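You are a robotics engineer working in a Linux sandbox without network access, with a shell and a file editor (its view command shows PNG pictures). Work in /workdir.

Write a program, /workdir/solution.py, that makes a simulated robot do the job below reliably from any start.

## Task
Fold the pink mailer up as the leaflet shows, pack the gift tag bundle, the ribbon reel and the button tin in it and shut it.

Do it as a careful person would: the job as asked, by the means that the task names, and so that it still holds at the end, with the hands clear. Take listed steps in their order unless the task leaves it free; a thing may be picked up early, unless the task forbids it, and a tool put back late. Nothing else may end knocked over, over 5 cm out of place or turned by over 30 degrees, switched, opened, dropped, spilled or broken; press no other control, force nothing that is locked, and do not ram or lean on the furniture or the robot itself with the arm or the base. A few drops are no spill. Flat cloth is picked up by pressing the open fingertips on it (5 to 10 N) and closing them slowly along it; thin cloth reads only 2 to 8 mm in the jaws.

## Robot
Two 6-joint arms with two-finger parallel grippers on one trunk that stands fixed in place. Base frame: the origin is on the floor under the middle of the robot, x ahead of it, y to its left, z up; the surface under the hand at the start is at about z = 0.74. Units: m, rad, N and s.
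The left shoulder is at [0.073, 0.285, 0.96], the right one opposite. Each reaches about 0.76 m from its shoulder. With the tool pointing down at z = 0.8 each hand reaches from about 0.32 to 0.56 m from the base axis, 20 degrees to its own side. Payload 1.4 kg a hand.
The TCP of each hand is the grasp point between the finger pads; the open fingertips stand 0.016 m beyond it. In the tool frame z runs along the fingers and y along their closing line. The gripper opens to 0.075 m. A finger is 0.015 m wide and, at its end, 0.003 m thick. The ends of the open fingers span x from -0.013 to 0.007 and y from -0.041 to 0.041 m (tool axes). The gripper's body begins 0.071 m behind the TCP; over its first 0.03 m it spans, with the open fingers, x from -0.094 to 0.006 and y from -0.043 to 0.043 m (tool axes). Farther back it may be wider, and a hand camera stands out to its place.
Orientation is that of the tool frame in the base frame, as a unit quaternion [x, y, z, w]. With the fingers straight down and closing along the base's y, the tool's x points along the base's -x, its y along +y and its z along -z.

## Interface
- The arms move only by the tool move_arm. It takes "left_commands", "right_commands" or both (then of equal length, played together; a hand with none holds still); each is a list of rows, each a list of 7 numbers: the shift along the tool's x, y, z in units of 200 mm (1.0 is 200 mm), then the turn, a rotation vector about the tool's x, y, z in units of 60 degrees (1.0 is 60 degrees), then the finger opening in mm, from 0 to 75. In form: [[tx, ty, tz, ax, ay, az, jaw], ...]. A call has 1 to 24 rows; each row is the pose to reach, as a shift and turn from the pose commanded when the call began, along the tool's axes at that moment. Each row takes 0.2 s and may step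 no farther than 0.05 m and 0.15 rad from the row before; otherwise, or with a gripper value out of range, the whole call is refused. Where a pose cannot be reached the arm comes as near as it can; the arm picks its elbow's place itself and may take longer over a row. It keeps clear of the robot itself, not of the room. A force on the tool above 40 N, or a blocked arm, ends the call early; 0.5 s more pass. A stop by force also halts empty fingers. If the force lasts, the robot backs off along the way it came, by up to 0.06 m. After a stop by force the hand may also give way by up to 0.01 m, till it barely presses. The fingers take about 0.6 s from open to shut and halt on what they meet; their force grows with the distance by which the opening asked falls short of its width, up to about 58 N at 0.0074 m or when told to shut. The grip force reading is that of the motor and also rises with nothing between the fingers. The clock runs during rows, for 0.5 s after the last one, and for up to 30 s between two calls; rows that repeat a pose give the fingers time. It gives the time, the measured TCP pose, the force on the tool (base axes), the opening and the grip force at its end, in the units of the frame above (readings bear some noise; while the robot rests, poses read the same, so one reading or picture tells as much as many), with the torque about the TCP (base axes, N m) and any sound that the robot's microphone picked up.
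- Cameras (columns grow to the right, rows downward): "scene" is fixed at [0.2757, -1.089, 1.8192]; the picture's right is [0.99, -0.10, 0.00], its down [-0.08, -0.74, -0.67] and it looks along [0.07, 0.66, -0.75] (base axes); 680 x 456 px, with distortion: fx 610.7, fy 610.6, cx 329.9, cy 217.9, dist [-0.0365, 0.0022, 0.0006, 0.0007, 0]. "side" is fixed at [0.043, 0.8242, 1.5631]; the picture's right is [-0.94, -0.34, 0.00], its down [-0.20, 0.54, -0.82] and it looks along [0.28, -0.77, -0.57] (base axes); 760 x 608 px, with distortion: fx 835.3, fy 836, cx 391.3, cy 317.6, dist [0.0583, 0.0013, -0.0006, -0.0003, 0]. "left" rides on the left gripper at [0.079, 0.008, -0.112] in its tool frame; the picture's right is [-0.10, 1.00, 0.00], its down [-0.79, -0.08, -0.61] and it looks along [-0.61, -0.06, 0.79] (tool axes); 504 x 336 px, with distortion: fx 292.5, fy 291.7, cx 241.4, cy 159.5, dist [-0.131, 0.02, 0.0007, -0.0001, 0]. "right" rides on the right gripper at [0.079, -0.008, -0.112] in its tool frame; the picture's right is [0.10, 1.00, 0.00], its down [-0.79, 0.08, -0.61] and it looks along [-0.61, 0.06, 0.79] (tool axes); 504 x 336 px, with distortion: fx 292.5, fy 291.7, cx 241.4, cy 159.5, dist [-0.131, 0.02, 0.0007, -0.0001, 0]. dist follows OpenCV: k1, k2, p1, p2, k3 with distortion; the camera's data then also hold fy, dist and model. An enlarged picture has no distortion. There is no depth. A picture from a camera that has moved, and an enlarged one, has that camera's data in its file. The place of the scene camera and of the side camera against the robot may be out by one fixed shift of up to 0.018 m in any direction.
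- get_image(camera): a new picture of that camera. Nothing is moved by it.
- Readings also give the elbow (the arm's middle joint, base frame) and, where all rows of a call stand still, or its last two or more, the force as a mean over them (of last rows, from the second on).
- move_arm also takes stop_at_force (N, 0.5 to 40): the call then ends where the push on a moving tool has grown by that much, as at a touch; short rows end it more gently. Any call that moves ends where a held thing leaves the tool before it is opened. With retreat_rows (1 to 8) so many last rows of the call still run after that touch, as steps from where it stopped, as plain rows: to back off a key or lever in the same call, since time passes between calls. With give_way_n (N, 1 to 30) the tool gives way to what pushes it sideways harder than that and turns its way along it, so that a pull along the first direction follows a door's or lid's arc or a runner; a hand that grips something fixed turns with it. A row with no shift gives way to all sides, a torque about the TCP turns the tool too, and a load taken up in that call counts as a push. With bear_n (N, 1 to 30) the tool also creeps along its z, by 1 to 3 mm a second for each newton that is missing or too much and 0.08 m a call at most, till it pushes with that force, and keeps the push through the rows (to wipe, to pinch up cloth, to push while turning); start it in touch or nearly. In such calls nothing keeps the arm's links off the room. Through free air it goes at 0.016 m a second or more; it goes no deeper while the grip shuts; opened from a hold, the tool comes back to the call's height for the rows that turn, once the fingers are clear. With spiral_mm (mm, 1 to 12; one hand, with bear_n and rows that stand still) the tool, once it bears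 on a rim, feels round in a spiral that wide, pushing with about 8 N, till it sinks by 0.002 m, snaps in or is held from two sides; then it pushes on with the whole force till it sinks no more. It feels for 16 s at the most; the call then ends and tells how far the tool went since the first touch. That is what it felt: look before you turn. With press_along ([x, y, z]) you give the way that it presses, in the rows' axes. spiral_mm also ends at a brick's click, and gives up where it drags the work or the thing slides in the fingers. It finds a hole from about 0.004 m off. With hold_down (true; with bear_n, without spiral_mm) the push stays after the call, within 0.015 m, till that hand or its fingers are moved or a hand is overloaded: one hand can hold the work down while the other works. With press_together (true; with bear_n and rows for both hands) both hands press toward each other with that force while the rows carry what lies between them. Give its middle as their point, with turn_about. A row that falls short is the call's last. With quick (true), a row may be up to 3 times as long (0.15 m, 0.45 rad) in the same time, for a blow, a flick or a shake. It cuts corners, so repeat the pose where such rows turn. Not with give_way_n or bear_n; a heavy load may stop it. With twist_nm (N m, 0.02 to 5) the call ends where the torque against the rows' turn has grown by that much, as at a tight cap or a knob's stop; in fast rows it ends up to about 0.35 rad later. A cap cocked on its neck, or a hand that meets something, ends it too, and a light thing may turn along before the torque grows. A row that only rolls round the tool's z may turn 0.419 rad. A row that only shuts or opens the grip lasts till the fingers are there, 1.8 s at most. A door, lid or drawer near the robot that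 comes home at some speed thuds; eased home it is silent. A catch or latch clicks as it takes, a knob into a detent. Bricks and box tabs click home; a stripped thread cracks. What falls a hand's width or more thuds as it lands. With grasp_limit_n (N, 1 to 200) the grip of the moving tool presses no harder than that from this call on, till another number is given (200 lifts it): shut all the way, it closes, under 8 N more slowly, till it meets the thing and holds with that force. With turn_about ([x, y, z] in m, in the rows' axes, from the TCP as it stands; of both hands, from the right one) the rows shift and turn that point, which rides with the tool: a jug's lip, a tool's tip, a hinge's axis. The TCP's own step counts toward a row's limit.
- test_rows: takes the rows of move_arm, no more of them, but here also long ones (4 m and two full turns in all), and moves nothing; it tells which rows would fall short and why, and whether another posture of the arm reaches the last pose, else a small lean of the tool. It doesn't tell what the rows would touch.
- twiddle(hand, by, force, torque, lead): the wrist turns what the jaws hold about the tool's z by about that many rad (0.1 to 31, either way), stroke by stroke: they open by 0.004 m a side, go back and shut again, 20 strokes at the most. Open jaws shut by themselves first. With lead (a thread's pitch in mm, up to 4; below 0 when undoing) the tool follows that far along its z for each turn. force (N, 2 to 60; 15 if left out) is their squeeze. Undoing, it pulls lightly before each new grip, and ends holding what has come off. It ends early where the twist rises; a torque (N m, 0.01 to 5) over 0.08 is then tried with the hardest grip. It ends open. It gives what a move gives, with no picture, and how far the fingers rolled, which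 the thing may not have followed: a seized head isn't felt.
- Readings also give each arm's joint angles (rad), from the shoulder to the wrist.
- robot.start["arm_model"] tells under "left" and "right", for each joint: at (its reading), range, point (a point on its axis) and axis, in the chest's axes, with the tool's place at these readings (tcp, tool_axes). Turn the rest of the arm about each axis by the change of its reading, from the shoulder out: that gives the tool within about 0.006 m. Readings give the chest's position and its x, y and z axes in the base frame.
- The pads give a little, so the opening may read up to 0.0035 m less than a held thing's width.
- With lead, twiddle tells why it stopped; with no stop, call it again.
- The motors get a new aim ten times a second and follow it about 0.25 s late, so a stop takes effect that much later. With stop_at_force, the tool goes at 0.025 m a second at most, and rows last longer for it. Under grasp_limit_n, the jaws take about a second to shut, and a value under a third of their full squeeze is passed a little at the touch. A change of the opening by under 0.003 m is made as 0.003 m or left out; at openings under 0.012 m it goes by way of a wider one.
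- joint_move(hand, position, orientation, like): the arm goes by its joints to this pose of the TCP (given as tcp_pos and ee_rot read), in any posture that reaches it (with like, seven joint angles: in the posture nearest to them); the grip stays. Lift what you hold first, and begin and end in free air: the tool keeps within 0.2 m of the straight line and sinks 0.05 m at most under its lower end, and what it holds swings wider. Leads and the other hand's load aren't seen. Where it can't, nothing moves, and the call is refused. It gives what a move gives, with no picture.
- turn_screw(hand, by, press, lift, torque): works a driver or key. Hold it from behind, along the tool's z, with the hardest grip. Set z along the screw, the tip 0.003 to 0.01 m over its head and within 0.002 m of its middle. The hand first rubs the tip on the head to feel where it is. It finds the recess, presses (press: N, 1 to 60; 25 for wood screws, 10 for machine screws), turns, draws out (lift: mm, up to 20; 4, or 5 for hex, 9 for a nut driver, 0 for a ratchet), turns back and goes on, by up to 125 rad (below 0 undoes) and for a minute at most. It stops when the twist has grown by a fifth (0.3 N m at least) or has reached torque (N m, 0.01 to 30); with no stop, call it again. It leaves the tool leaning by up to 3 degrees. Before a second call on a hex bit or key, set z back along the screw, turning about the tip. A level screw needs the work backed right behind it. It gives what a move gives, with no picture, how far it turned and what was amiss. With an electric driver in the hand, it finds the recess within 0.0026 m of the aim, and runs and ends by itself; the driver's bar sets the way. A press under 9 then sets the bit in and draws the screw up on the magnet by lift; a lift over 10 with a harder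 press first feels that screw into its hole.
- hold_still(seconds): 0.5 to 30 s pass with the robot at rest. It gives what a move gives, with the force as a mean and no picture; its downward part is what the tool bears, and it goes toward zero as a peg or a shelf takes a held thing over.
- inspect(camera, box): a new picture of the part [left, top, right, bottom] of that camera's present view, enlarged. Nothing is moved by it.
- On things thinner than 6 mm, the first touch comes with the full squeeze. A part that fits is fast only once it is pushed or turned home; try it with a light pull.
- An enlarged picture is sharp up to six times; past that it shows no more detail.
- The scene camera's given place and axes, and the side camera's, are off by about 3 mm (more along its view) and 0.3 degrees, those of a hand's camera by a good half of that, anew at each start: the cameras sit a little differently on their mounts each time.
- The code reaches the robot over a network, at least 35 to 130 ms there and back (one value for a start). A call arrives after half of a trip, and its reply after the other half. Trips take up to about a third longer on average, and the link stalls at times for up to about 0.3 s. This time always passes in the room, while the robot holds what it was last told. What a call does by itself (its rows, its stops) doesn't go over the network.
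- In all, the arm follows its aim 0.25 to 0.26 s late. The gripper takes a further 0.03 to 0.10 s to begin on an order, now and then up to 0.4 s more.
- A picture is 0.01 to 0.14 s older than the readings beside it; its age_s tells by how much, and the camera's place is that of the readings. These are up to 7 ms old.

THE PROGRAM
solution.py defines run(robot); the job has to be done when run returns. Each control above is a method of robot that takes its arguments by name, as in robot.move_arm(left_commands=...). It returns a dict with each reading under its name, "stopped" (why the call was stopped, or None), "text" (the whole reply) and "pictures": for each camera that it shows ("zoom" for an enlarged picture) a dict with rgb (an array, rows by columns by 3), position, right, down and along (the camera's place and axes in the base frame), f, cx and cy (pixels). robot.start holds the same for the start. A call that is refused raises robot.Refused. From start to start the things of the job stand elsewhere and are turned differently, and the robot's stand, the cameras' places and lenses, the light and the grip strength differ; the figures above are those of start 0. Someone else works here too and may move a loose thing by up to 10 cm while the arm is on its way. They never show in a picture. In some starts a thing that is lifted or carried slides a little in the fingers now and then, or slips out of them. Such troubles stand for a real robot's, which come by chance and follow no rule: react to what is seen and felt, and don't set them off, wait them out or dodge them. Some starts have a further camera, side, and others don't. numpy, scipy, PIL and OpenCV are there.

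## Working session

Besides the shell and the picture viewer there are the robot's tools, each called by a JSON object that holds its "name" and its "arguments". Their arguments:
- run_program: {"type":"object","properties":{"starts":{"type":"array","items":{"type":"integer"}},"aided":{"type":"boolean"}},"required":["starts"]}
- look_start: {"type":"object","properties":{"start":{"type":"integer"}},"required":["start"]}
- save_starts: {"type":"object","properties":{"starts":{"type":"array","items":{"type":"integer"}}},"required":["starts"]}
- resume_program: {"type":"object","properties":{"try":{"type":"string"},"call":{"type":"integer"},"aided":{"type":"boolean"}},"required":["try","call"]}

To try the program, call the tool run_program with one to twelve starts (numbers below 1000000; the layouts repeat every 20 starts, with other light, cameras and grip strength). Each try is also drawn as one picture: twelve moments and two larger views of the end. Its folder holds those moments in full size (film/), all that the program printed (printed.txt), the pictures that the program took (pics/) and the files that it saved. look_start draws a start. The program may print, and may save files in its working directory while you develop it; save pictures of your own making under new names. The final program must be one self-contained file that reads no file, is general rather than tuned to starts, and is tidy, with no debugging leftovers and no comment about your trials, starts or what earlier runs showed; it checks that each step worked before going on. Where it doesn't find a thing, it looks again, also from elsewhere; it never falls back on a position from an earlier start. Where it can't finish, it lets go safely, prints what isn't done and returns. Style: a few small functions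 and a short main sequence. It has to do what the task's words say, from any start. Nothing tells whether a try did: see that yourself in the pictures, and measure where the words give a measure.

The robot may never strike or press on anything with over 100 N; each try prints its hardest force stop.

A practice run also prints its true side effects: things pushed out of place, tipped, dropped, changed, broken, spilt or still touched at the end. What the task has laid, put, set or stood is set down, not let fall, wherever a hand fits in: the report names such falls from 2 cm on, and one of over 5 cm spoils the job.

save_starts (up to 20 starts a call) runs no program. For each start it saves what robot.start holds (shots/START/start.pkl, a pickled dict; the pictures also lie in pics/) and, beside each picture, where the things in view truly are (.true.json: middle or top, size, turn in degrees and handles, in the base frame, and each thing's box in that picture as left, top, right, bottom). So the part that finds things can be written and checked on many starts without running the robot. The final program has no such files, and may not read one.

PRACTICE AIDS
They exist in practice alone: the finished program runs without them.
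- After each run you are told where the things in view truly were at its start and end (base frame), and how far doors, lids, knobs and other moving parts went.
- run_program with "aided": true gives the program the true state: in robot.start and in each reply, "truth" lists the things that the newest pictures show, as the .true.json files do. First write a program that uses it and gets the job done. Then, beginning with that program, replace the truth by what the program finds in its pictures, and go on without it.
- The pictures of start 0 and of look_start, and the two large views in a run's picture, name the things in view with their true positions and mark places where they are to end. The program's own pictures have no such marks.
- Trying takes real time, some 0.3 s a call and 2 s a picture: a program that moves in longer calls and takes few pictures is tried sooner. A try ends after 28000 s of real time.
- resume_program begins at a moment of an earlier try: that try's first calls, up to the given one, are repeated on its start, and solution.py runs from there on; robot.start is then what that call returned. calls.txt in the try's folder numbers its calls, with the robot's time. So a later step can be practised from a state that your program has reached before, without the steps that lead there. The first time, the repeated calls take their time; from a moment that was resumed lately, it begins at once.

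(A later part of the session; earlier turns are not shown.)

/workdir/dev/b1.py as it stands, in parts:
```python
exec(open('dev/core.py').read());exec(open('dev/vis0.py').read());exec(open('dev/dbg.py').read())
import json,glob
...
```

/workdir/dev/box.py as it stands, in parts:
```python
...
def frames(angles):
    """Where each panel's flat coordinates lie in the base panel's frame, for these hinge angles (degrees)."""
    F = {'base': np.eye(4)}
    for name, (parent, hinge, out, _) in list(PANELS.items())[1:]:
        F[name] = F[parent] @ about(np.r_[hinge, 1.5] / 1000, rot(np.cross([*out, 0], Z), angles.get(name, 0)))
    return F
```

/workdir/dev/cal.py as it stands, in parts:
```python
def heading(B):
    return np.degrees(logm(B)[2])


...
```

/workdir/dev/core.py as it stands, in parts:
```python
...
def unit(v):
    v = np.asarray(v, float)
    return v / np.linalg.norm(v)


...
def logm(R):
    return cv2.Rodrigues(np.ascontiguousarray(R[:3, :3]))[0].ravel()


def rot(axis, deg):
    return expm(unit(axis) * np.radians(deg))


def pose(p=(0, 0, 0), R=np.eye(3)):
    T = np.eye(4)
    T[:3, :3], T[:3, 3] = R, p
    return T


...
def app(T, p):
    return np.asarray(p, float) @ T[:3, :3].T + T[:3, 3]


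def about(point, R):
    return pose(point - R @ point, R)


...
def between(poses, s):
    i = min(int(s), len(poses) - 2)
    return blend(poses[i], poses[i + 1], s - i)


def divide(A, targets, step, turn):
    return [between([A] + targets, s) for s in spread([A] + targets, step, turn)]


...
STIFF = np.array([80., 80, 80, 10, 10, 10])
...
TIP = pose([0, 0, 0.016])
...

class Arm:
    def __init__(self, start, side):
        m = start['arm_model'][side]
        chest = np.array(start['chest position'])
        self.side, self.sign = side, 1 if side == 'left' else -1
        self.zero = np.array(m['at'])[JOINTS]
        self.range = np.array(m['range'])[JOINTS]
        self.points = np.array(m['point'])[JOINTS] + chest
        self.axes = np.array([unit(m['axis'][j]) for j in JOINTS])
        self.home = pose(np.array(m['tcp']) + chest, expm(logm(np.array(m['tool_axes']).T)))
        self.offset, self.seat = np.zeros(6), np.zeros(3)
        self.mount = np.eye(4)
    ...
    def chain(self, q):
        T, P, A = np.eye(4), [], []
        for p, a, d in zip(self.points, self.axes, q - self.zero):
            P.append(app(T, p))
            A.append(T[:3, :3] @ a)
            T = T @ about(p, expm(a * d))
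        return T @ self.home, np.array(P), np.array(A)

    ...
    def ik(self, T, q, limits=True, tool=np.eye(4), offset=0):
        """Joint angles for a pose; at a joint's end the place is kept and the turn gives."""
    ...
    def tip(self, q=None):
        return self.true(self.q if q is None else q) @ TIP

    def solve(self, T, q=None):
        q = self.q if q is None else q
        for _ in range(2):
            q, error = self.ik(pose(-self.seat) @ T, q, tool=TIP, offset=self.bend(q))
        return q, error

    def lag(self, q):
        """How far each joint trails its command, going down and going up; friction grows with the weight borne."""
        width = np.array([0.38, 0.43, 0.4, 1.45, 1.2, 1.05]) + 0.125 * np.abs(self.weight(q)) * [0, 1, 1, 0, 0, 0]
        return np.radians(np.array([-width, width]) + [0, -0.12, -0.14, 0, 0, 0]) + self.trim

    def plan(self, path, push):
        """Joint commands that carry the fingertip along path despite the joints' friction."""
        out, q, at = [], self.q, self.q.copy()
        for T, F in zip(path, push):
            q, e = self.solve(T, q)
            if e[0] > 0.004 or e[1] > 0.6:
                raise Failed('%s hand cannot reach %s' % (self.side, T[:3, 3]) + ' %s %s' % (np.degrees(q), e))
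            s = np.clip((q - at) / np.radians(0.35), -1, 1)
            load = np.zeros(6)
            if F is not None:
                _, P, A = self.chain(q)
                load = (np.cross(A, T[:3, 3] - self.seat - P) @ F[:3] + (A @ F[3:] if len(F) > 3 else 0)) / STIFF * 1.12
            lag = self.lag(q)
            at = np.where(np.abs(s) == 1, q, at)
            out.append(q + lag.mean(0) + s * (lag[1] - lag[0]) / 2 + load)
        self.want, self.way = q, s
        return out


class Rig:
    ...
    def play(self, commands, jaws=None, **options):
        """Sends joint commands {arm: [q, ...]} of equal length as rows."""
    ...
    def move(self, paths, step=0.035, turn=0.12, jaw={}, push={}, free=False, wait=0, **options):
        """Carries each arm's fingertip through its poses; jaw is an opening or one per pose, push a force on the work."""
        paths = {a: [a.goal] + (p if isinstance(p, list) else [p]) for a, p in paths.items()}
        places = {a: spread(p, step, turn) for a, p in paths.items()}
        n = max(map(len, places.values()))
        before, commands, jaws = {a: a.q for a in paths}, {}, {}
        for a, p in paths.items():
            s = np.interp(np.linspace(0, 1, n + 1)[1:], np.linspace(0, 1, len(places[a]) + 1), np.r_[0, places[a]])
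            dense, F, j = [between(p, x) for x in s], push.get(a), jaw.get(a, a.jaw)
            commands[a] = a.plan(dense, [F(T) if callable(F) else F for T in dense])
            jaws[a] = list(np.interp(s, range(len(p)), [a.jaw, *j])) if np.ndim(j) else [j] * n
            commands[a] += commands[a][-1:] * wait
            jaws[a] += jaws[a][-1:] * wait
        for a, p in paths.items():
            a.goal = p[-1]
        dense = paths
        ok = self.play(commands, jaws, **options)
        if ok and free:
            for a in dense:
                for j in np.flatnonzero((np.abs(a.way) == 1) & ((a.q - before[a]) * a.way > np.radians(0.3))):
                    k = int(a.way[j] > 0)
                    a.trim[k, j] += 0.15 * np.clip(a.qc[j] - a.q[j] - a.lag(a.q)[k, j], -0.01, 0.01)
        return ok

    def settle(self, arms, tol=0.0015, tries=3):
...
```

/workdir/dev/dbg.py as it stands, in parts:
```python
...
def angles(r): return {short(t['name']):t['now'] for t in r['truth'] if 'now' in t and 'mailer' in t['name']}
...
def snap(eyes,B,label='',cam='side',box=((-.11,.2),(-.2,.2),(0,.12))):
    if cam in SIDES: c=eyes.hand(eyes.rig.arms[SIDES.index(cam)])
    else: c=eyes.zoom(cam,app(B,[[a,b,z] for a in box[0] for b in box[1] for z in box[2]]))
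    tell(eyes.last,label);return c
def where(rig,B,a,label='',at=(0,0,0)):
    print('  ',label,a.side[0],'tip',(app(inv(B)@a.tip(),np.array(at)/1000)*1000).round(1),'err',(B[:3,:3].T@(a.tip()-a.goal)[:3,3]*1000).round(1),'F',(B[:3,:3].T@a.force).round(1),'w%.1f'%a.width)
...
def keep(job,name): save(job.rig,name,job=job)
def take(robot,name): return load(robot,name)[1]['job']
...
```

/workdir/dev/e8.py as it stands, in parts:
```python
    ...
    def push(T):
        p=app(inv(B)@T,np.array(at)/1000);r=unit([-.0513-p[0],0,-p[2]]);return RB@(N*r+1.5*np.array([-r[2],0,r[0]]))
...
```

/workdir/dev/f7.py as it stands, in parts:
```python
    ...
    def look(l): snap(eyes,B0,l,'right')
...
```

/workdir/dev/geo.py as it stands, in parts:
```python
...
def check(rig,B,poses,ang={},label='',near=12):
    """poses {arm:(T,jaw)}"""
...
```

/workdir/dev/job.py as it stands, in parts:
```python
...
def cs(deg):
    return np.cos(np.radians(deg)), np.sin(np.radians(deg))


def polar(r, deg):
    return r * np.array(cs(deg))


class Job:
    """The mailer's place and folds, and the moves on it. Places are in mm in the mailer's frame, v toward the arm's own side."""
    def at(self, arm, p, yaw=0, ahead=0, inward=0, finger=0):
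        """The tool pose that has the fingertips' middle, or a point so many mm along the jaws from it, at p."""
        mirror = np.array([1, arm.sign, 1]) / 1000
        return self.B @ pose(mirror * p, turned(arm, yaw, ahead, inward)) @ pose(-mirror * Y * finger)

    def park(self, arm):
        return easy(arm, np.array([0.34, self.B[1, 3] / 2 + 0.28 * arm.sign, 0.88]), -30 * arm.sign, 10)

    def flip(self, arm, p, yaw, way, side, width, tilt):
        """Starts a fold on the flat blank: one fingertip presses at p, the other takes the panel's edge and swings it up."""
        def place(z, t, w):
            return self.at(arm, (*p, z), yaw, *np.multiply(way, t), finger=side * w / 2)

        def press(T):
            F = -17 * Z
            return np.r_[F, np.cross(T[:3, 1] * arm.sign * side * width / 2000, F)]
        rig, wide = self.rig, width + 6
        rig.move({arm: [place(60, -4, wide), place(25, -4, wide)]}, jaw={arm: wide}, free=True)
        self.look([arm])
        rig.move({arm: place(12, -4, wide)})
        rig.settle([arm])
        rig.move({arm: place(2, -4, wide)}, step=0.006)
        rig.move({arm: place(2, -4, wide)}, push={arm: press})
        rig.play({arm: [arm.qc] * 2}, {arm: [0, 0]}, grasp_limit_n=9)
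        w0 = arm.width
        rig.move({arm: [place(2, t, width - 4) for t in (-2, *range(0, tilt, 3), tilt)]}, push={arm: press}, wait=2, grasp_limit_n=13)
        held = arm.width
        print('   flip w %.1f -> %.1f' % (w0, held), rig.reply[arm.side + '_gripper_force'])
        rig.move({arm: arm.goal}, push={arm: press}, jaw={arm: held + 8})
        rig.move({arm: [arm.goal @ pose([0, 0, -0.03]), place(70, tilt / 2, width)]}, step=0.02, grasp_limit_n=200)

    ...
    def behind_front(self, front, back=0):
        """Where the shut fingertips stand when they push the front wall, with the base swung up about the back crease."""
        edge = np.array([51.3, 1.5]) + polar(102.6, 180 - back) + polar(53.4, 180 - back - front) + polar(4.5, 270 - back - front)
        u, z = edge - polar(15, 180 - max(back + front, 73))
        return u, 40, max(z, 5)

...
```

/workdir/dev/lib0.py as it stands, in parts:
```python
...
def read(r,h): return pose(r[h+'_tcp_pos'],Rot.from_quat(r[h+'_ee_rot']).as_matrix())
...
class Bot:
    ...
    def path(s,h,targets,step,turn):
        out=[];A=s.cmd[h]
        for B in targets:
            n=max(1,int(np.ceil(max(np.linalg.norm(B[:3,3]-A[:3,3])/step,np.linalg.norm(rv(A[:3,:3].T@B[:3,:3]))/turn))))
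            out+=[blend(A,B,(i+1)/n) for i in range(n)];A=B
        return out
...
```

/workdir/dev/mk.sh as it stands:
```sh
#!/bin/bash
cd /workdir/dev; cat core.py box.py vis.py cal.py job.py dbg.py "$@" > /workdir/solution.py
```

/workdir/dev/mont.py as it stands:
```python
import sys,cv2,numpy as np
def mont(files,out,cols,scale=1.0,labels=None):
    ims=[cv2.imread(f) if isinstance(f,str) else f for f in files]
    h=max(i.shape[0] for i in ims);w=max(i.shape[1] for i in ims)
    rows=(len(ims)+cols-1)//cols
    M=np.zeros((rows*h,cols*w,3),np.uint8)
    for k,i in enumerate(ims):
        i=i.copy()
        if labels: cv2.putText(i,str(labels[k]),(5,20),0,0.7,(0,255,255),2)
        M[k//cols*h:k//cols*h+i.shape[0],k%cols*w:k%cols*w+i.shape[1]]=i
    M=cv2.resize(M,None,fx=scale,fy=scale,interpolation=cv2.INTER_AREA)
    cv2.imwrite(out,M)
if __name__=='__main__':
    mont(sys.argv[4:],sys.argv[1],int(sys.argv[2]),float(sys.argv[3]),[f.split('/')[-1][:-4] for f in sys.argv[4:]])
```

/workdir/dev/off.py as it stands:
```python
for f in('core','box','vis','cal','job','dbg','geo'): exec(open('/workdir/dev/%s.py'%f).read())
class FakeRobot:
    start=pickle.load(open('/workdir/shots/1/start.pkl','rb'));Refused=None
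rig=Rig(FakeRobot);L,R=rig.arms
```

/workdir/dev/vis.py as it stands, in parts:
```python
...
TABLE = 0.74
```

{"name": "resume_program", "arguments": {"try": "020_start13", "call": 30, "aided": true}}

```text
start 13: the program ran to its end; ended at 131 s after 51 calls; force stops 0; side effects: none; picture: runs/037_start13/film.png
truly, at the start (base frame, m): pink mailer middle [0.382, 0.0, 0.741], turned -118.0 degrees; gift tag bundle middle [0.508, 0.306, 0.748], turned 60.0 degrees; pink mailer inside top [0.386, -0.002, 0.743], turned -118.0 degrees; ribbon reel middle [0.377, -0.276, 0.748], turned -35.0 degrees; button tin middle [0.462, -0.257, 0.748], turned 83.0 degrees; pink mailer front wall middle [0.314, 0.037, 0.741], turned to 0.0 degrees (shut 90.0, open 0.0); pink mailer left front ear middle [0.368, 0.135, 0.741], turned to -0.0 degrees (shut 90.0, open 0.0); pink mailer right inner wall middle [0.297, -0.158, 0.741], turned to 0.0 degrees (shut 90.0, open 0.0); pink mailer right back ear middle [0.397, -0.135, 0.741], turned to 0.0 degrees (shut 90.0, open 0.0); pink mailer right wall top middle [0.311, -0.132, 0.741], turned to 0.0 degrees (shut 90.0, open 0.0); pink mailer left outer wall middle [0.439, 0.105, 0.741], turned to -0.0 degrees (shut 90.0, open 0.0); pink mailer right lid wing middle [0.471, -0.163, 0.741], turned to 0.0 degrees (shut 90.0, open 0.0); pink mailer right outer wall middle [0.325, -0.106, 0.741], turned to -0.0 degrees (shut 90.0, open 0.0); pink mailer left wall top middle [0.453, 0.132, 0.741], turned to -0.0 degrees (shut 90.0, open 0.0); pink mailer right front ear middle [0.262, -0.063, 0.741], turned to -0.0 degrees (shut 90.0, open 0.0); pink mailer left inner wall middle [0.467, 0.157, 0.741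], turned to 0.0 degrees (shut 90.0, open 0.0)
truly, at the end (base frame, m): pink mailer middle [0.404, 0.003, 0.76], turned -97.0 degrees; gift tag bundle middle [0.508, 0.306, 0.748], turned 60.0 degrees; pink mailer inside top [0.408, 0.003, 0.76], turned -97.0 degrees; ribbon reel middle [0.377, -0.276, 0.748], turned -35.0 degrees; button tin middle [0.462, -0.257, 0.748], turned 83.0 degrees; pink mailer front wall middle [0.335, 0.011, 0.793], turned to 14.1 degrees (shut 90.0, open 0.0); pink mailer left back ear middle [0.49, 0.106, 0.742], turned to 0.2 degrees (shut 90.0, open 0.0); pink mailer back wall middle [0.478, -0.006, 0.742], turned to 20.5 degrees (shut 90.0, open 0.0); pink mailer right front ear middle [0.322, -0.1, 0.793], turned to 0.1 degrees (shut 90.0, open 0.0); pink mailer left outer wall middle [0.418, 0.122, 0.76], turned to 0.5 degrees (shut 90.0, open 0.0); pink mailer left lid wing middle [0.567, 0.085, 0.742], turned to 0.4 degrees (shut 90.0, open 0.0); pink mailer left wall top middle [0.422, 0.152, 0.761], turned to 1.1 degrees (shut 90.0, open 0.0); pink mailer lid middle [0.554, -0.015, 0.742], turned to 0.6 degrees (shut 90.0, open 0.0); pink mailer left inner wall middle [0.428, 0.179, 0.767], turned to 14.4 degrees (shut 90.0, open 0.0); pink mailer left front ear middle [0.349, 0.123, 0.793], turned to 0.1 degrees (shut 90.0, open 0.0); pink mailer tuck flap middle [0.626, -0.024, 0.742], turned to -0.0 degrees (shut 90.0, open 0.0)
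truly, parts that move: pink mailer front wall turns from 90 (shut) to 0 (open) degrees: 0 at the start, 0 to 27.6 on the way, 14.1 at the end; pink mailer left front ear turns from 90 (shut) to 0 (open) degrees: -0 at the start, -0 to 0.1 on the way, 0.1 at the end; pink mailer right inner wall turns from 90 (shut) to 0 (open) degrees: 0 at the start, 0 to 39.2 on the way, 14.5 at the end; pink mailer right back ear turns from 90 (shut) to 0 (open) degrees: 0 at the start, 0 to 0.1 on the way, 0.1 at the end; pink mailer right wall top turns from 90 (shut) to 0 (open) degrees: 0 at the start, 0 to 4.1 on the way, 1.1 at the end; pink mailer left outer wall turns from 90 (shut) to 0 (open) degrees: -0 at the start, -0.2 to 0.5 on the way, 0.5 at the end; pink mailer right lid wing turns from 90 (shut) to 0 (open) degrees: 0 at the start, 0 to 0 on the way, 0 at the end; pink mailer right outer wall turns from 90 (shut) to 0 (open) degrees: -0 at the start, -0.2 to 0.7 on the way, 0.1 at the end
[look] box (398.0 8.0 -10.0) tilt 0 z 2 
     fit-true (0.3 0.6 0.3) moved (0.3 0.6 0.2) tipfix [[-0.5, -0.9, -2.0]] [ 80 182]
   flip w 58.3 -> 38.9 0.0
[look] box (395.0 9.0 -11.0) tilt 0 z 2 fr=12
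     fit-true (0.4 0.6 0.4) moved (-3.1 0.5 -0.9) tipfix [[-0.2, -0.5, -0.3]] [158 224]
   flip w 63.6 -> 51.5 9.9
[look] box (397.0 16.0 -11.0) tilt 0 z 2 Rin=14 Rto=1 fr=12
     fit-true (0.8 -1.4 0.3) moved (1.1 5.2 -0.1) tipfix [[-0.3, 0.6, 0.8]] [142 200]
   flip w 62.9 -> 54.6 10.8
[look] box (397.0 10.0 -10.0) tilt 0 z 2 Lin=14 Lto=1 Rin=14 Rto=1 fr=12
     fit-true (0.2 -0.4 0.2) moved (0.5 -4.9 0.9) tipfix [[-0.2, 0.4, -0.5]] [105 182]
CHECKPOINT a1 call 67
   hold l tip [83.4 60.4  3. ] err [-1.6  0.4 -2. ] F [-8.   2.  12.7] w0.0
[look] box (397.0 10.0 -10.0) tilt 0 z 2 Lin=14 Lto=1 fr=12
     fit-true (-0.1 0.1 0.1) moved (-0.3 0.5 -0.1) tipfix [[-0.1, -0.4, -1.6]] [116 194]
   rocked r tip [-20.7 -50.5 127.4] err [-24.7 -10.5  -3.3] F [-10.7  -8.    2.4] w0.0
[rocked] box (418.0 1.0 -7.0) tilt 49 z 41 Lin=14 Lto=1 ba=48 fr=28
[look] box (404.0 3.0 -7.0) tilt 21 z 20 Lin=14 Lto=1 ba=20 fr=14
     fit-true (0.6 -0.8 -0.3) moved (8.8 -6.5 2.5) tipfix [[-0.5, 0.4, 0.3]] [ 23 164]
[rest] box (404.0 3.0 -7.0) tilt 21 z 20 Lin=14 Lto=1 ba=20 fr=14
CHECKPOINT a2 call 81
```

```bash
cd /workdir; cat > dev/last.py <<'E'
import glob,sys,cv2,numpy as np
sys.path.insert(0,'/workdir/dev')
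from mont import mont
d=sorted(glob.glob('/workdir/runs/*'))[-1] if len(sys.argv)<4 else glob.glob('/workdir/runs/'+sys.argv[3]+'*')[0]
f=sorted(glob.glob(d+'/pics/*%s*.png'%sys.argv[1]))[-int(sys.argv[2]):]
g=lambda i:(255*(i/255.)**0.75).astype(np.uint8)
ims=[g(cv2.imread(x)) for x in f];ims=[cv2.resize(i,None,fx=min(600/i.shape[1],450/i.shape[0]),fy=min(600/i.shape[1],450/i.shape[0]),interpolation=cv2.INTER_AREA) for i in ims]
mont(ims,'/tmp/m.png',2 if len(f)<5 else 3,1.0 if len(f)<5 else 0.8,[x.split('/')[-1][:-4] for x in f])
E
python3 dev/last.py zoom 2
```

```text
(no output)
```

View /tmp/m.png

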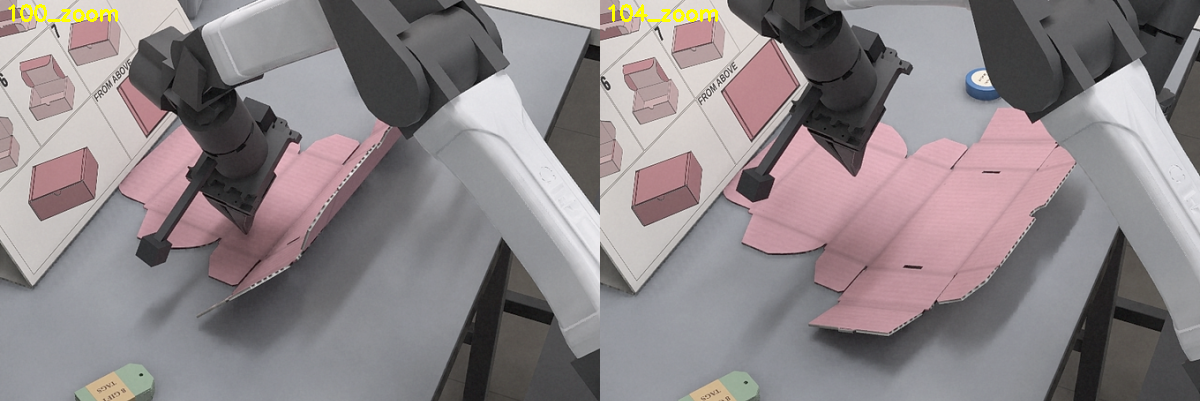

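```bash
cd /workdir; cat > /tmp/c1.py <<'E'
exec(open('/workdir/dev/off.py').read())
job=take(FakeRobot,'a1');rig=job.rig;L,R=rig.arms;B=job.B
for beta in(40,48,62):
    Bb=B@about(np.array([.0513,0,.0015]),rot(Y,beta));ang={'front':30,'back':beta,'innerL':14,'innerR':14}
    p=job.behind_front(36,beta);print(p)
    check(rig,Bb,{R:(job.at(R,p,90,10,25),0),L:(job.at(L,(85,60,3),90,0,30),0)},ang,'b%d'%beta,near=30)
    q=R.solve(job.at(R,p,90,10,25))[0];print(np.degrees(q),np.degrees(R.range.T))
E
python3 /tmp/c1.py; ls runs/037_start13/film; tail -12 runs/037_start13/calls.txt
```

```text
(np.float64(-40.952291423276364), 40, np.float64(103.62071611263872))
b40 | R front:finger@14 -4 | L base:finger@5 29 back:finger@1 -2 lid:finger@5 15 back earL:finger@14 19 wingL:finger@14 23 || arms 99 j5/fore
[ 44.64  18.26 114.4   22.25  84.11 -36.27] [[-148.  -88.    2.  -88.    2. -118.]
 [ 173.  118.  175.   88.  178.  118.]]
(np.float64(-25.842041731053982), 40, np.float64(115.4659217914179))
b48 | R front:finger@2 -2 | L base:finger@5 29 back:finger@1 -2 lid:finger@5 15 back earL:finger@14 19 wingL:finger@14 23 || arms 91 finger/rail
[ 42.73  18.9  110.46  25.77  83.27 -38.01] [[-148.  -88.    2.  -88.    2. -118.]
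 [ 173.  118.  175.   88.  178.  118.]]
(np.float64(4.020258425697038), 40, np.float64(130.7429958213225))
b62 | R front:finger@9 -3 | L base:finger@5 29 back:finger@1 -2 lid:finger@5 15 back earL:finger@14 19 outerL:rail@95 30 wingL:finger@14 23 || arms 72 finger/rail
[ 39.22  21.52 102.96  31.12  81.75 -41.21] [[-148.  -88.    2.  -88.    2. -118.]
 [ 173.  118.  175.   88.  178.  118.]]
00_38s.png
01_43s.png
02_54s.png
03_60s.png
04_71s.png
05_77s.png
06_88s.png
07_93s.png
08_106s.png
09_112s.png
10_125s.png
11_131s.png
70 114.3 s move_arm
71 117.2 s move_arm
72 117.3 s get_image
73 118.7 s move_arm
74 119.7 s move_arm
75 125.2 s move_arm
76 126.1 s move_arm
77 126.2 s inspect
78 128.7 s move_arm
79 130.6 s move_arm
80 130.7 s get_image
81 130.9 s inspect
```

```bash
cd /workdir; cat dev/f7.py; cut -c1-170 runs/030_start1/printed.txt; cut -c1-170 runs/027_start1/printed.txt | head -40
```

```text
def run(robot):
    rig,kw=load(robot,'s4');B=B0=kw['B'];eyes=kw['eyes'];L,R=rig.arms
    out=np.array([0,-1,0.])
    def W(a,rho): return np.array([0,-153.3,1.5])+rho*(out*cs(a)[0]+Z*cs(a)[1])
    def look(l): snap(eyes,B0,l,'right')
    HL=lambda z:B@hand([0,120,z],0,20,-70)
    Rm=flipR((0,-1),-1,0,0)
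    rig.move({L:HL(40),R:B@put(W(115,70),Rm)},jaw={L:0,R:0},free=True,grasp_limit_n=200)
    rig.move({L:HL(3),R:B@put(W(115,38),Rm)},step=.012)
    rig.move({L:HL(3)},push={L:-8*Z})
    for end in(25,-5):
        rig.move({R:[B@put(W(a,38)+[0,2,3],Rm) for a in np.arange(100,end-1,-15)]});where(rig,B,R);look('pushed')
        rig.robot.hold_still(seconds=4)
        rig.move({R:[B@put(W(a,38),Rm) for a in np.arange(end+15,116,15)]});look('rest')
    r tip [  -0.6 -180.8   15.9] err [-0.6  4.9 -4.7] F [-0.2  1.8  3.5] w0.0
[pushed] box (420.0 -26.0 -1.0) tilt 0 z 2 Rin=29 Rto=-4 fr=1
[rest] box (420.0 -26.0 -1.0) tilt 0 z 2 Rin=46 Rto=-1 fr=1
    r tip [  -1.4 -184.1    2.7] err [-1.4  5.1  1.5] F [0.5 1.1 9.6] w0.0
[pushed] box (420.0 -26.0 -1.0) tilt 0 z 2 Rin=5 Rou=-1 Rto=-5 fr=1
[rest] box (420.0 -26.0 -1.0) tilt 0 z 2 Rin=23 Rou=-1 Rto=-1 fr=1
[start] box (419.0 7.0 0.0) tilt 0 z 2 Rin=18 Rto=-1
   in r tip [ -13.3 -189.6    9.5] err [-3.3 -0.8 -1.9] F [-0.1 -4.7 10.3] w35.6
      grip 0.1 tau [-0.1, 0.15, 0.04] dq [ 0.8  1.6 -1.1 -0.   0.6 -0.2]
   shut r tip [  -6.1 -153.3   32.1] err [ 3.9 12.   9.8] F [ 1.4 -1.9  2.8] w2.8
      grip 28.8 tau [0.29, -0.07, 0.17] dq [ 0.4 -0.4 -2.1  2.3  4.8 -0.4]
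[shut] box (423.0 32.0 1.0) tilt 0 z 2 Rin=49 Rto=4
   folded r tip [  -5.8 -145.6   34.5] err [ 4.2 16.  10.5] F [ 0.  -1.8  4.8] w2.8
      grip 29.9 tau [0.37, -0.1, 0.24] dq [ 0.6  0.6 -1.8  4.   6.8  0.1]
[folded] box (425.0 35.0 1.0) tilt 0 z 2 Rin=58 Rto=3
[rest] box (425.0 38.0 1.0) tilt 0 z 2 Rin=26 Rou=1 Rto=1
   in r tip [ -16.2 -183.8    8.5] err [-6.2 -2.  -1. ] F [-1.6 -5.2  9.6] w34.8
      grip 0.9 tau [-0.12, 0.13, 0.09] dq [ 0.8  1.7 -0.9 -1.   0.4  0.2]
   shut r tip [ -14.3 -157.    22.3] err [-4.3  6.4 -0.9] F [-0.9 -1.  -0.5] w2.4
      grip 29.7 tau [0.18, -0.1, 0.15] dq [ 0.3 -1.  -2.6  3.5  3.  -0.4]
[shut] box (430.0 45.0 -1.0) tilt 0 z 1 Rin=54 Rto=8
   folded r tip [ -12.4 -142.3   25.5] err [-2.4  8.9  0.1] F [-6.8 -3.5  3.8] w2.2
      grip 29.6 tau [0.2, 0.18, 0.09] dq [ 0.1  2.  -2.   2.9  3.4  0.3]
[folded] box (430.0 48.0 0.0) tilt 1 z 2 Rin=82 Rto=10 fr=1
[rest] box (432.0 61.0 -1.0) tilt 0 z 2 Rin=38 Rou=1 Rto=1 fr=1
   in r tip [ -10.4 -177.4    8.9] err [-0.4  2.6 -6.7] F [ 0.3 -0.9  2.7] w33.6
      grip 0.1 tau [0.01, 0.07, 0.1] dq [ 0.2  1.3 -1.3  1.6  0.5 -0. ]
   shut r tip [ -10.6 -154.7   21.6] err [-0.6  2.7 -3.5] F [-6.9 -3.7  1.4] w2.2
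      grip 30.5 tau [0.17, -0.09, 0.09] dq [ 0.4  1.3 -2.6  3.8  1.3 -0.2]
[shut] box (434.0 63.0 -3.0) tilt 0 z 2 Rin=67 Rou=4 Rto=8 fr=1
   folded r tip [  -5.3 -132.8   21.8] err [ 4.7  8.5 -0.5] F [-6.3 -7.2  4.4] w2.2
      grip 30.2 tau [0.13, -0.07, 0.06] dq [ 0.3  2.3 -1.2  3.5  2.4  0.9]
[folded] box (429.0 65.0 -2.0) tilt 0 z 1 Rin=112 Rto=7 fr=1
[rest] box (434.0 93.0 -3.0) tilt 0 z 2 Rin=54 Rou=1 Rto=1 fr=1
CHECKPOINT s2 call 78
```

```bash
cd /workdir
cat >> dev/job.py <<'E'

    def grip(self, arm, panel, angles, p, heading, face, lean=0):
        """The tool pose with the fingers along a panel's two faces, their tips at its flat place p and pointing by heading."""
        z = np.r_[cs(heading), 0] * [1, arm.sign, 1]
        y = -face * arm.sign * Z
        return self.B @ frames(angles)[panel] @ pose(np.array([p[0], p[1] * arm.sign, 1.5]) / 1000, np.c_[np.cross(y, z), y, z])
E
cat > /tmp/c1.py <<'E'
exec(open('/workdir/dev/off.py').read())
job=Job();job.rig=rig
for x in(.35,.42):
  job.B=B=pose([x,0,.74]);print('--- x',x)
  for inw in (25,40):
    print('front P3 inward',inw)
    for a in(75,90,120,152):
      ang={'front':a,'innerL':14,'innerR':14}
      check(rig,B,{R:(job.grip(R,'front',ang,(-80,45),-inw,-1),3)},ang,'a%d'%a,near=14)
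  print('B pinch')
  for beta in(0,35,65):
    Bb=B@about(np.array([.0513,0,.0015]),rot(Y,beta));ang={'front':85,'back':beta,'innerL':14,'innerR':14}
    hold=job.at(L,(85,50,3),90,0,30);job.B=Bb
    check(rig,Bb,{R:(job.grip(R,'front',ang,(-80,45),-35,-1),3),L:(hold,0)},ang,'b%d'%beta,near=14);job.B=B
  print('back ear')
  for g in(38,):
   for a,e in((35,30),(60,20),(90,5),(120,-5),(152,-10)):
    ang={'front':90,'back':a,'back earR':e,'innerL':14,'innerR':14}
    check(rig,B,{R:(job.grip(R,'back earR',ang,(80,112),-90-g,1),3)},ang,'g%d a%d'%(g,a),near=14)
E
python3 /tmp/c1.py
```

```text
--- x 0.35
front P3 inward 25
a75 | R front:finger@27 -0
a90 | R front:finger@27 -0
a120 | R front:finger@27 -0
a152 | R UNREACH(1mm 13deg) J4:9 base:finger@1 7 front:finger@26 -4
front P3 inward 40
a75 | R front:finger@27 -0
a90 | R front:finger@27 -0
a120 | R front:finger@27 -0
a152 | R UNREACH(0mm 5deg) J4:9 table:rail 17 base:finger@1 7 front:finger@35 -3 front earR:finger@44 11 innerR:cam@138 6
B pinch
b0 | R front:finger@27 -0 | L back:finger@1 -2 || arms 86 rail/rail
b35 | R front:finger@27 -0 | L back:finger@1 -2 || arms 41 finger/rail
b65 | R UNREACH(1mm 18deg) J4:9 front:finger@16 -4 front earR:finger@43 8 | L front:rail@95 -9 back:finger@1 -2 front earL:cyl@125 8 || arms 47 finger/finger
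back ear
g38 a35 | R back earR:finger@20 -0 wingR:finger@73 -5
g38 a60 | R back earR:finger@20 -0 wingR:finger@73 -10
g38 a90 | R back earR:finger@20 -0 wingR:finger@54 -3
g38 a120 | R back earR:finger@20 -0 wingR:finger@54 -3
g38 a152 | R UNREACH(0mm 4deg) J4:9 table:rail 27 slab:j4 22 front earR:finger@66 3 back earR:finger@20 -2 outerR:finger@2 11 wingR:finger@75 -9
--- x 0.42
front P3 inward 25
a75 | R front:finger@27 -0
a90 | R front:finger@27 -0
a120 | R J4:18 front:finger@27 -0
a152 | R UNREACH(1mm 22deg) J4:9 base:finger@1 7 front:finger@11 -3
front P3 inward 40
a75 | R front:finger@27 -0
a90 | R front:finger@27 -0
a120 | R front:finger@27 -0
a152 | R UNREACH(0mm 14deg) J4:9 table:rail 25 base:finger@1 7 front:finger@34 -5 front earR:finger@44 7 innerR:cam@127 11
B pinch
b0 | R front:finger@27 -0 | L back:finger@1 -2 || arms 86 rail/rail
b35 | R J4:14 front:finger@27 -0 | L back:finger@1 -2 || arms 41 finger/rail
b65 | R UNREACH(1mm 26deg) J4:9 front:finger@10 -4 front earR:finger@51 4 | L front:rail@95 -9 back:finger@1 -2 front earL:cyl@125 8 || arms 50 finger/finger
back ear
g38 a35 | R UNREACH(0mm 2deg) J4:9 back earR:finger@20 -0 wingR:finger@76 -2
g38 a60 | R back earR:finger@20 -0 wingR:finger@73 -10
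g38 a90 | R back earR:finger@20 -0 wingR:finger@54 -3
g38 a120 | R back earR:finger@20 -0 wingR:finger@54 -3
g38 a152 | R J4:15 table:rail 20 front earR:finger@64 -2 back earR:finger@20 -0 outerR:finger@1 10 innerR:rail@95 8 wingR:finger@73 -6
```

```bash
cd /workdir; cat >> dev/geo.py <<'E'
def margin(a,T):
    """least joint margin in degrees (negative: beyond), ignoring limits in IK"""
    q0,_=a.ik(T,np.radians([-40*a.sign,50,90,40,90,0]),tool=TIP)
    q,e=a.ik(T,q0,limits=False,tool=TIP)
    if e[0]>.002 or e[1]>.03: return -99
    return np.degrees(np.minimum(q-a.range[:,0],a.range[:,1]-q)).min()
E
cat > /tmp/c1.py <<'E'
exec(open('/workdir/dev/off.py').read())
job=Job();job.rig=rig
print('x y psi | front147 (inw30 v45, inw40 v45, inw40 v-20) | Rear 40,147 | Lear 40,147')
for x in(.35,.42):
 for y in(-.06,0,.06):
  for psi in(-30,-15,0,15):
   job.B=pose([x,y,.74],rot(Z,psi));s='%.2f %5.2f %3d |'%(x,y,psi)
   for inw,v in((30,45),(40,45),(40,-20)):
    s+=' %3.0f'%margin(R,job.grip(R,'front',{'front':147},(-80,v),-inw,-1))
   for a,t in((R,'R'),(L,'L')):
    s+=' |'
    for b,e in((40,30),(147,-10)):
     s+=' %3.0f'%margin(a,job.grip(a,'back ear'+t,{'back':b,'back ear'+t:e},(80,112),-128,1))
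   print(s)
E
python3 /tmp/c1.py
```

```text
x y psi | front147 (inw30 v45, inw40 v45, inw40 v-20) | Rear 40,147 | Lear 40,147
0.35 -0.06 -30 |  28  23  23 |  43 -42 | -99 -123
0.35 -0.06 -15 |  16  27  24 |  42 -23 |   5 -145
0.35 -0.06   0 |  -6   1   5 |  30  13 |  42   8
0.35 -0.06  15 | -29 -22 -20 |   4  -9 |  44  -3
0.35  0.00 -30 |  26  24  26 |  43 -15 | -99 -106
0.35  0.00 -15 |  22  24  23 |  43 -16 |   7 -133
0.35  0.00   0 |  -7   5   9 |  38   7 |  38   7
0.35  0.00  15 | -99 -31 -99 |   7   9 |  43 -16
0.35  0.06 -30 |  27  27  29 |  45   6 | -99 -84
0.35  0.06 -15 |  27  23  23 |  44  -3 |   4 -114
0.35  0.06   0 | -16   9  10 |  42   8 |  30  13
0.35  0.06  15 | -99 -99 -99 |   5  21 |  42 -23
0.42 -0.06 -30 |  27  23  23 |  43 -12 | -99 -118
0.42 -0.06 -15 |  -7   8  12 |  41   5 | -99 -141
0.42 -0.06   0 | -99 -99 -99 |  10  15 |  20  24
0.42 -0.06  15 | -99 -99 -99 | -99  -9 |  44  11
0.42  0.00 -30 |  27  23  24 |  46  -1 | -99 -103
0.42  0.00 -15 |  -4  18  22 |  42   5 | -99 -130
0.42  0.00   0 | -99 -99 -99 |  17  26 |  17  26
0.42  0.00  15 | -99 -99 -99 | -99   6 |  42   5
0.42  0.06 -30 |  26  25  27 |  49  11 | -99 -84
0.42  0.06 -15 |  -6  23  23 |  44  11 | -99 -114
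0.42  0.06   0 | -99 -99 -99 |  20  24 |  10  15
0.42  0.06  15 | -99 -99 -99 | -99  17 |  41   5
```

```bash
cd /workdir; python3 - <<'E'
s=open('dev/core.py').read()
old=s[s.index("            dense, F, j = [between(p, x)"):s.index("            commands[a] += commands[a][-1:] * wait")]
new='''            dense = [between(p, x) for x in s]
            loads = [a.load] + (push[a] if isinstance(push.get(a), list) else [push.get(a, np.zeros(6))] * (len(p) - 1))
            loads = np.array([np.r_[F, np.zeros(6 - len(F))] for F in loads])
            commands[a] = a.plan(dense, np.array([np.interp(s, range(len(p)), F) for F in loads.T]).T)
            j = jaw.get(a, a.jaw)
            jaws[a] = list(np.interp(s, range(len(p)), [a.jaw, *j])) if np.ndim(j) else [j] * n
'''
s=s.replace(old,new)
old=s[s.index("            load = np.zeros(6)\n            if F is not None:"):s.index("            lag = self.lag(q)\n")]
s=s.replace(old,'''            _, P, A = self.chain(q)
            load = (np.cross(A, T[:3, 3] - self.seat - P) @ F[:3] + A @ F[3:]) / STIFF * 1.12
''')
s=s.replace("        self.want, self.way = q, s\n","        self.want, self.way, self.load = q, s, F\n")
s=s.replace("class Arm:\n","class Arm:\n    load = np.zeros(6)\n\n")
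open('dev/core.py','w').write(s)
s=open('dev/job.py').read()
s=s[:s.index("    def flip(")]+'''    def wrench(self, T, force, p):
        """The load at the fingertips of the pose T when the tool pushes with force (mailer's axes) through the point p."""
        F = self.B[:3, :3] @ force
        return np.r_[F, np.cross(app(self.B, np.divide(p, 1000)) - T[:3, 3], F)]

    def flip(self, arm, p, yaw, way, side, width, tilt):
        """Starts a fold on the flat blank: one fingertip presses at p, the other takes the panel's edge and swings it up."""
        def place(z, t, w):
            return self.at(arm, (*p, z), yaw, *np.multiply(way, t), finger=side * w / 2)

        def press(T):
            return self.wrench(T, -17 * Z, (p[0], p[1] * arm.sign, 0))
        rig, wide = self.rig, width + 6
        rig.move({arm: [place(60, -4, wide), place(25, -4, wide)]}, jaw={arm: wide}, free=True)
        self.look([arm])
        rig.move({arm: place(12, -4, wide)})
        rig.settle([arm])
        rig.move({arm: place(2, -4, wide)}, step=0.006)
        rig.move({arm: arm.goal}, push={arm: press(arm.goal)})
        rig.play({arm: [arm.qc] * 2}, {arm: [0, 0]}, grasp_limit_n=9)
        w0 = arm.width
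        path = [place(2, t, width - 4) for t in (-2, *range(0, tilt, 3), tilt)]
        rig.move({arm: path}, push={arm: [press(T) for T in path]}, wait=2, grasp_limit_n=13)
        held = arm.width
        print('   flip w %.1f -> %.1f' % (w0, held), rig.reply[arm.side + '_gripper_force'])
        rig.play({arm: [arm.qc]}, {arm: [held + 8]})
        rig.move({arm: [arm.goal, arm.goal @ pose([0, 0, -0.03]), place(70, tilt / 2, width)]}, step=0.02, grasp_limit_n=200)

    def hold(self, arm, p, lean, force=15):
        """Pins the mailer to the table with the shut fingertips."""
        def place(z):
            return self.at(arm, (*p, z), *lean)
        self.rig.move({arm: [place(100), place(35)]}, jaw={arm: 0}, free=True)
        self.rig.move({arm: place(5)}, step=0.006)
        self.rig.move({arm: place(5)}, push={arm: -force * Z})
        where(self.rig, self.B, arm, 'hold')

    def let_go(self, arm):
        self.rig.move({arm: [pose([0, 0, z]) @ arm.goal for z in (0, 0.015, 0.09)]}, step=0.02)

    def push_front(self, arm, v, folds, forces):
        """Pushes the front wall with the shut fingertips through folds, pairs of the front and the back crease's angles."""
        def place(u, z):
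            return self.at(arm, (u, v, z), 90, 10, 30)

        def behind(front, back):
            edge = np.array([51.3, 1.5]) + polar(102.6, 180 - back) + polar(53.4, 180 - back - front) + polar(4.5, 270 - back - front)
            return place(*(edge - polar(12, 180 - max(back + front, 73))))
        rig = self.rig
        rig.move({arm: [place(-114, 70), place(-114, 25)]}, jaw={arm: 0}, free=True)
        self.look([arm])
        rig.move({arm: place(-112, 6)}, step=0.008)
        arc = [behind(*fold) for fold in folds]
        rig.move({arm: arc}, push={arm: [self.B[:3, 0] * f for f in forces]}, step=0.01)
        where(rig, self.B, arm, 'pushed')
        rig.settle([arm], 0.004, 2)
        where(rig, self.B, arm, 'pushed')
        snap(self.eyes, self.B, 'pushed', 'scene')
        back = [pose(self.B[:3, 0] * -0.01) @ T for T in arc[:len(arc) // 3:-1]]
        rig.move({arm: back + [pose(app(self.B, [-0.02, 0, 0.05]) - self.B[:3, 3]) @ back[-1]]}, step=0.02)

    def grip(self, arm, panel, angles, p, heading, face, B=None):
        """The tool pose with the fingers along a panel's two faces, their tips at its flat place p and pointing by heading."""
        z = np.r_[cs(heading), 0] * [1, arm.sign, 1]
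        y = -face * arm.sign * Z
        return (self.B if B is None else B) @ frames(angles)[panel] @ pose(np.array([p[0], p[1] * arm.sign, 1.5]) / 1000, np.c_[np.cross(y, z), y, z])

    def pinch(self, arm, T, around, out, width):
        """Brings the open fingers from the side out to the pose around, and shuts them on the way to T."""
        rig = self.rig
        rig.move({arm: [pose(out * 0.08) @ around, pose(out * 0.045) @ around]}, jaw={arm: width}, free=True)
        rig.move({arm: around}, step=0.012)
        where(rig, self.B, arm, 'around')
        rig.move({arm: T}, jaw={arm: 0}, step=0.003, wait=3, grasp_limit_n=45)
        where(rig, self.B, arm, 'shut')

    def bend(self, arm, pose_at, start, top, brace):
        """Turns a pinched wall from its rest at start to top and back to its new rest; the base bears on the table at brace."""
        def load(a):
            moment = 0.0075 * max(0, min(a - start, 0.32 * a + 10))
            return self.wrench(pose_at(a), -moment / 0.103 * Z, brace) + self.wrench(pose_at(a), -1.5 * Z, np.multiply(brace, [-1, 1, 1]))
        up = np.linspace(self.now, top, 12)[1:]
        self.rig.move({arm: [pose_at(a) for a in up]}, push={arm: [load(a) for a in up]}, wait=10)
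        where(self.rig, self.B, arm, 'bent');print('      turn err',np.degrees(self.B[:3,:3].T@logm(arm.tip()[:3,:3]@arm.goal[:3,:3].T)).round(1),self.rig.reply[arm.side+'_wrist_torque'])
        snap(self.eyes, self.B, 'bent', 'scene')
        start = 0.68 * (top - 14.5)
        down = np.linspace(top, start, 6)[1:]
        self.rig.move({arm: [pose_at(a) for a in down]}, push={arm: [load(a) for a in down]})
        return start

    def fold_front(self, arm, first, then):
        def pose_at(a, B=None):
            return self.grip(arm, 'front', {'front': a}, (-80, 40), -38, -1, B)
        rig, rest = self.rig, self.angles['front']
        self.now = max(rest, 75)
        T, mid = pose_at(self.now), pose_at((self.now + 3 * rest) / 4)
        self.pinch(arm, T, pose(mid[:3, 3], T[:3, :3]), unit(Z - 0.4 * self.B[:3, 0]), 22 + (self.now - rest) / 2)
        rig.move({arm: [pose_at(self.now, B) for B in divide(self.B, [first], 0.02, 0.1)]})
        self.B = first
        rest = self.bend(arm, pose_at, rest, 148, (51, 40 * arm.sign, 0))
        rig.move({arm: [pose_at(rest, B) for B in divide(self.B, [then], 0.02, 0.1)]})
        self.B = then
        rig.move({arm: arm.goal}, jaw={arm: 24}, wait=1)
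        rig.move({arm: pose([0, 0, 0.07]) @ arm.goal}, step=0.02)

    def fold_back(self, arm):
        ear = 'back ear' + arm.side[0].upper()

        def pose_at(a):
            return self.grip(arm, ear, {'back': a, ear: np.interp(a, (35, 90, 150), (30, 5, -8))}, (80, 112), -126, 1)
        rig, rest = self.rig, self.angles['back']
        self.now = rest
        T, mid = pose_at(rest), self.grip(arm, ear, {'back': rest, ear: 5}, (80, 112), -126, 1)
        self.pinch(arm, T, pose(mid[:3, 3], T[:3, :3]), unit(-mid[:3, 2] + 0.15 * Z), 30)
        snap(self.eyes, self.B, 'shut', 'scene')
        rest = self.bend(arm, pose_at, rest, 147, (-51, 90 * arm.sign, 0))
        rig.move({arm: arm.goal}, jaw={arm: 24}, wait=1)
        rig.move({arm: arm.goal @ pose([0, 0, -0.07])}, step=0.02)
'''
open('dev/job.py','w').write(s)
E
cat > dev/g4.py <<'E'
def run(robot):
    job=take(robot,'a1');rig=job.rig;L,R=rig.arms
    job.hold(L,(85,40),(90,0,30))
    b=np.linspace(0,62,10)
    job.push_front(R,25,[(36,x) for x in b],np.interp(b,(0,15,62),(1,2,3)))
    job.let_go(L)
    job.hold(L,(30,35),(60,10,35))
    a=np.linspace(36,88,8)
    job.push_front(R,25,[(x,0) for x in a],np.interp(a,(36,88),(3,5)))
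    job.let_go(L)
    rig.move({L:job.park(L)},free=True)
    job.look([R])
    keep(job,'a2')
    job.fold_front(R,pose([.39,.01,TABLE],rot(Z,-22)),pose([.41,.03,TABLE],rot(Z,-6)))
    rig.move({R:job.at(R,(40,170,90),60,-10,40)},free=True)
    job.look([R]);snap(job.eyes,job.B,'rest','scene')
    keep(job,'a3')
E
dev/mk.sh g4.py
cat > /tmp/c1.py <<'E'
exec(open('/workdir/dev/off.py').read())
job=Job();job.rig=rig
job.B=B=pose([.397,.01,.74],rot(Z,-10))
Bb=B@about(np.array([.0513,0,.0015]),rot(Y,62))
check(rig,Bb,{R:(job.at(R,(4,25,131),90,10,30),0),L:(job.at(L,(85,40,3),90,0,30),0)},{'front':36,'back':62},'B')
for yaw in(0,60,90):
  check(rig,B,{R:(job.at(R,(-57,25,43),90,10,30),0),L:(job.at(L,(30,35,3),yaw,10,35),0)},{'front':88,'back':32},'F%d'%yaw)
job.B=B=pose([.39,.01,.74],rot(Z,-22));ang={'front':148,'back':32,'innerR':14}
check(rig,B,{R:(job.grip(R,'front',ang,(-80,40),-38,-1),3)},ang,'P3',near=20)
E
python3 /tmp/c1.py
```

```text
B | R front:finger@1 -0 | L back:finger@1 -2 || arms 48 finger/rail
F0 | R front:finger@2 -1 | L base:finger@1 -2 back:finger@9 10 || arms 88 finger/rail
F60 | R front:finger@2 -1 | L base:finger@1 -3 || arms 58 rail/rail
F90 | R front:finger@2 -1 | L base:finger@1 -3 || arms 29 finger/rail
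P3 | R table:rail 20 base:finger@1 9 front:finger@27 -0 back:rail@95 10 lid:j5@184 -14 flap:j5@184 -14 front earR:finger@44 20 back earR:rail@95 10 outerR:rail@95 17 innerR:cam@142 9 wingR:j5@184 -8
```

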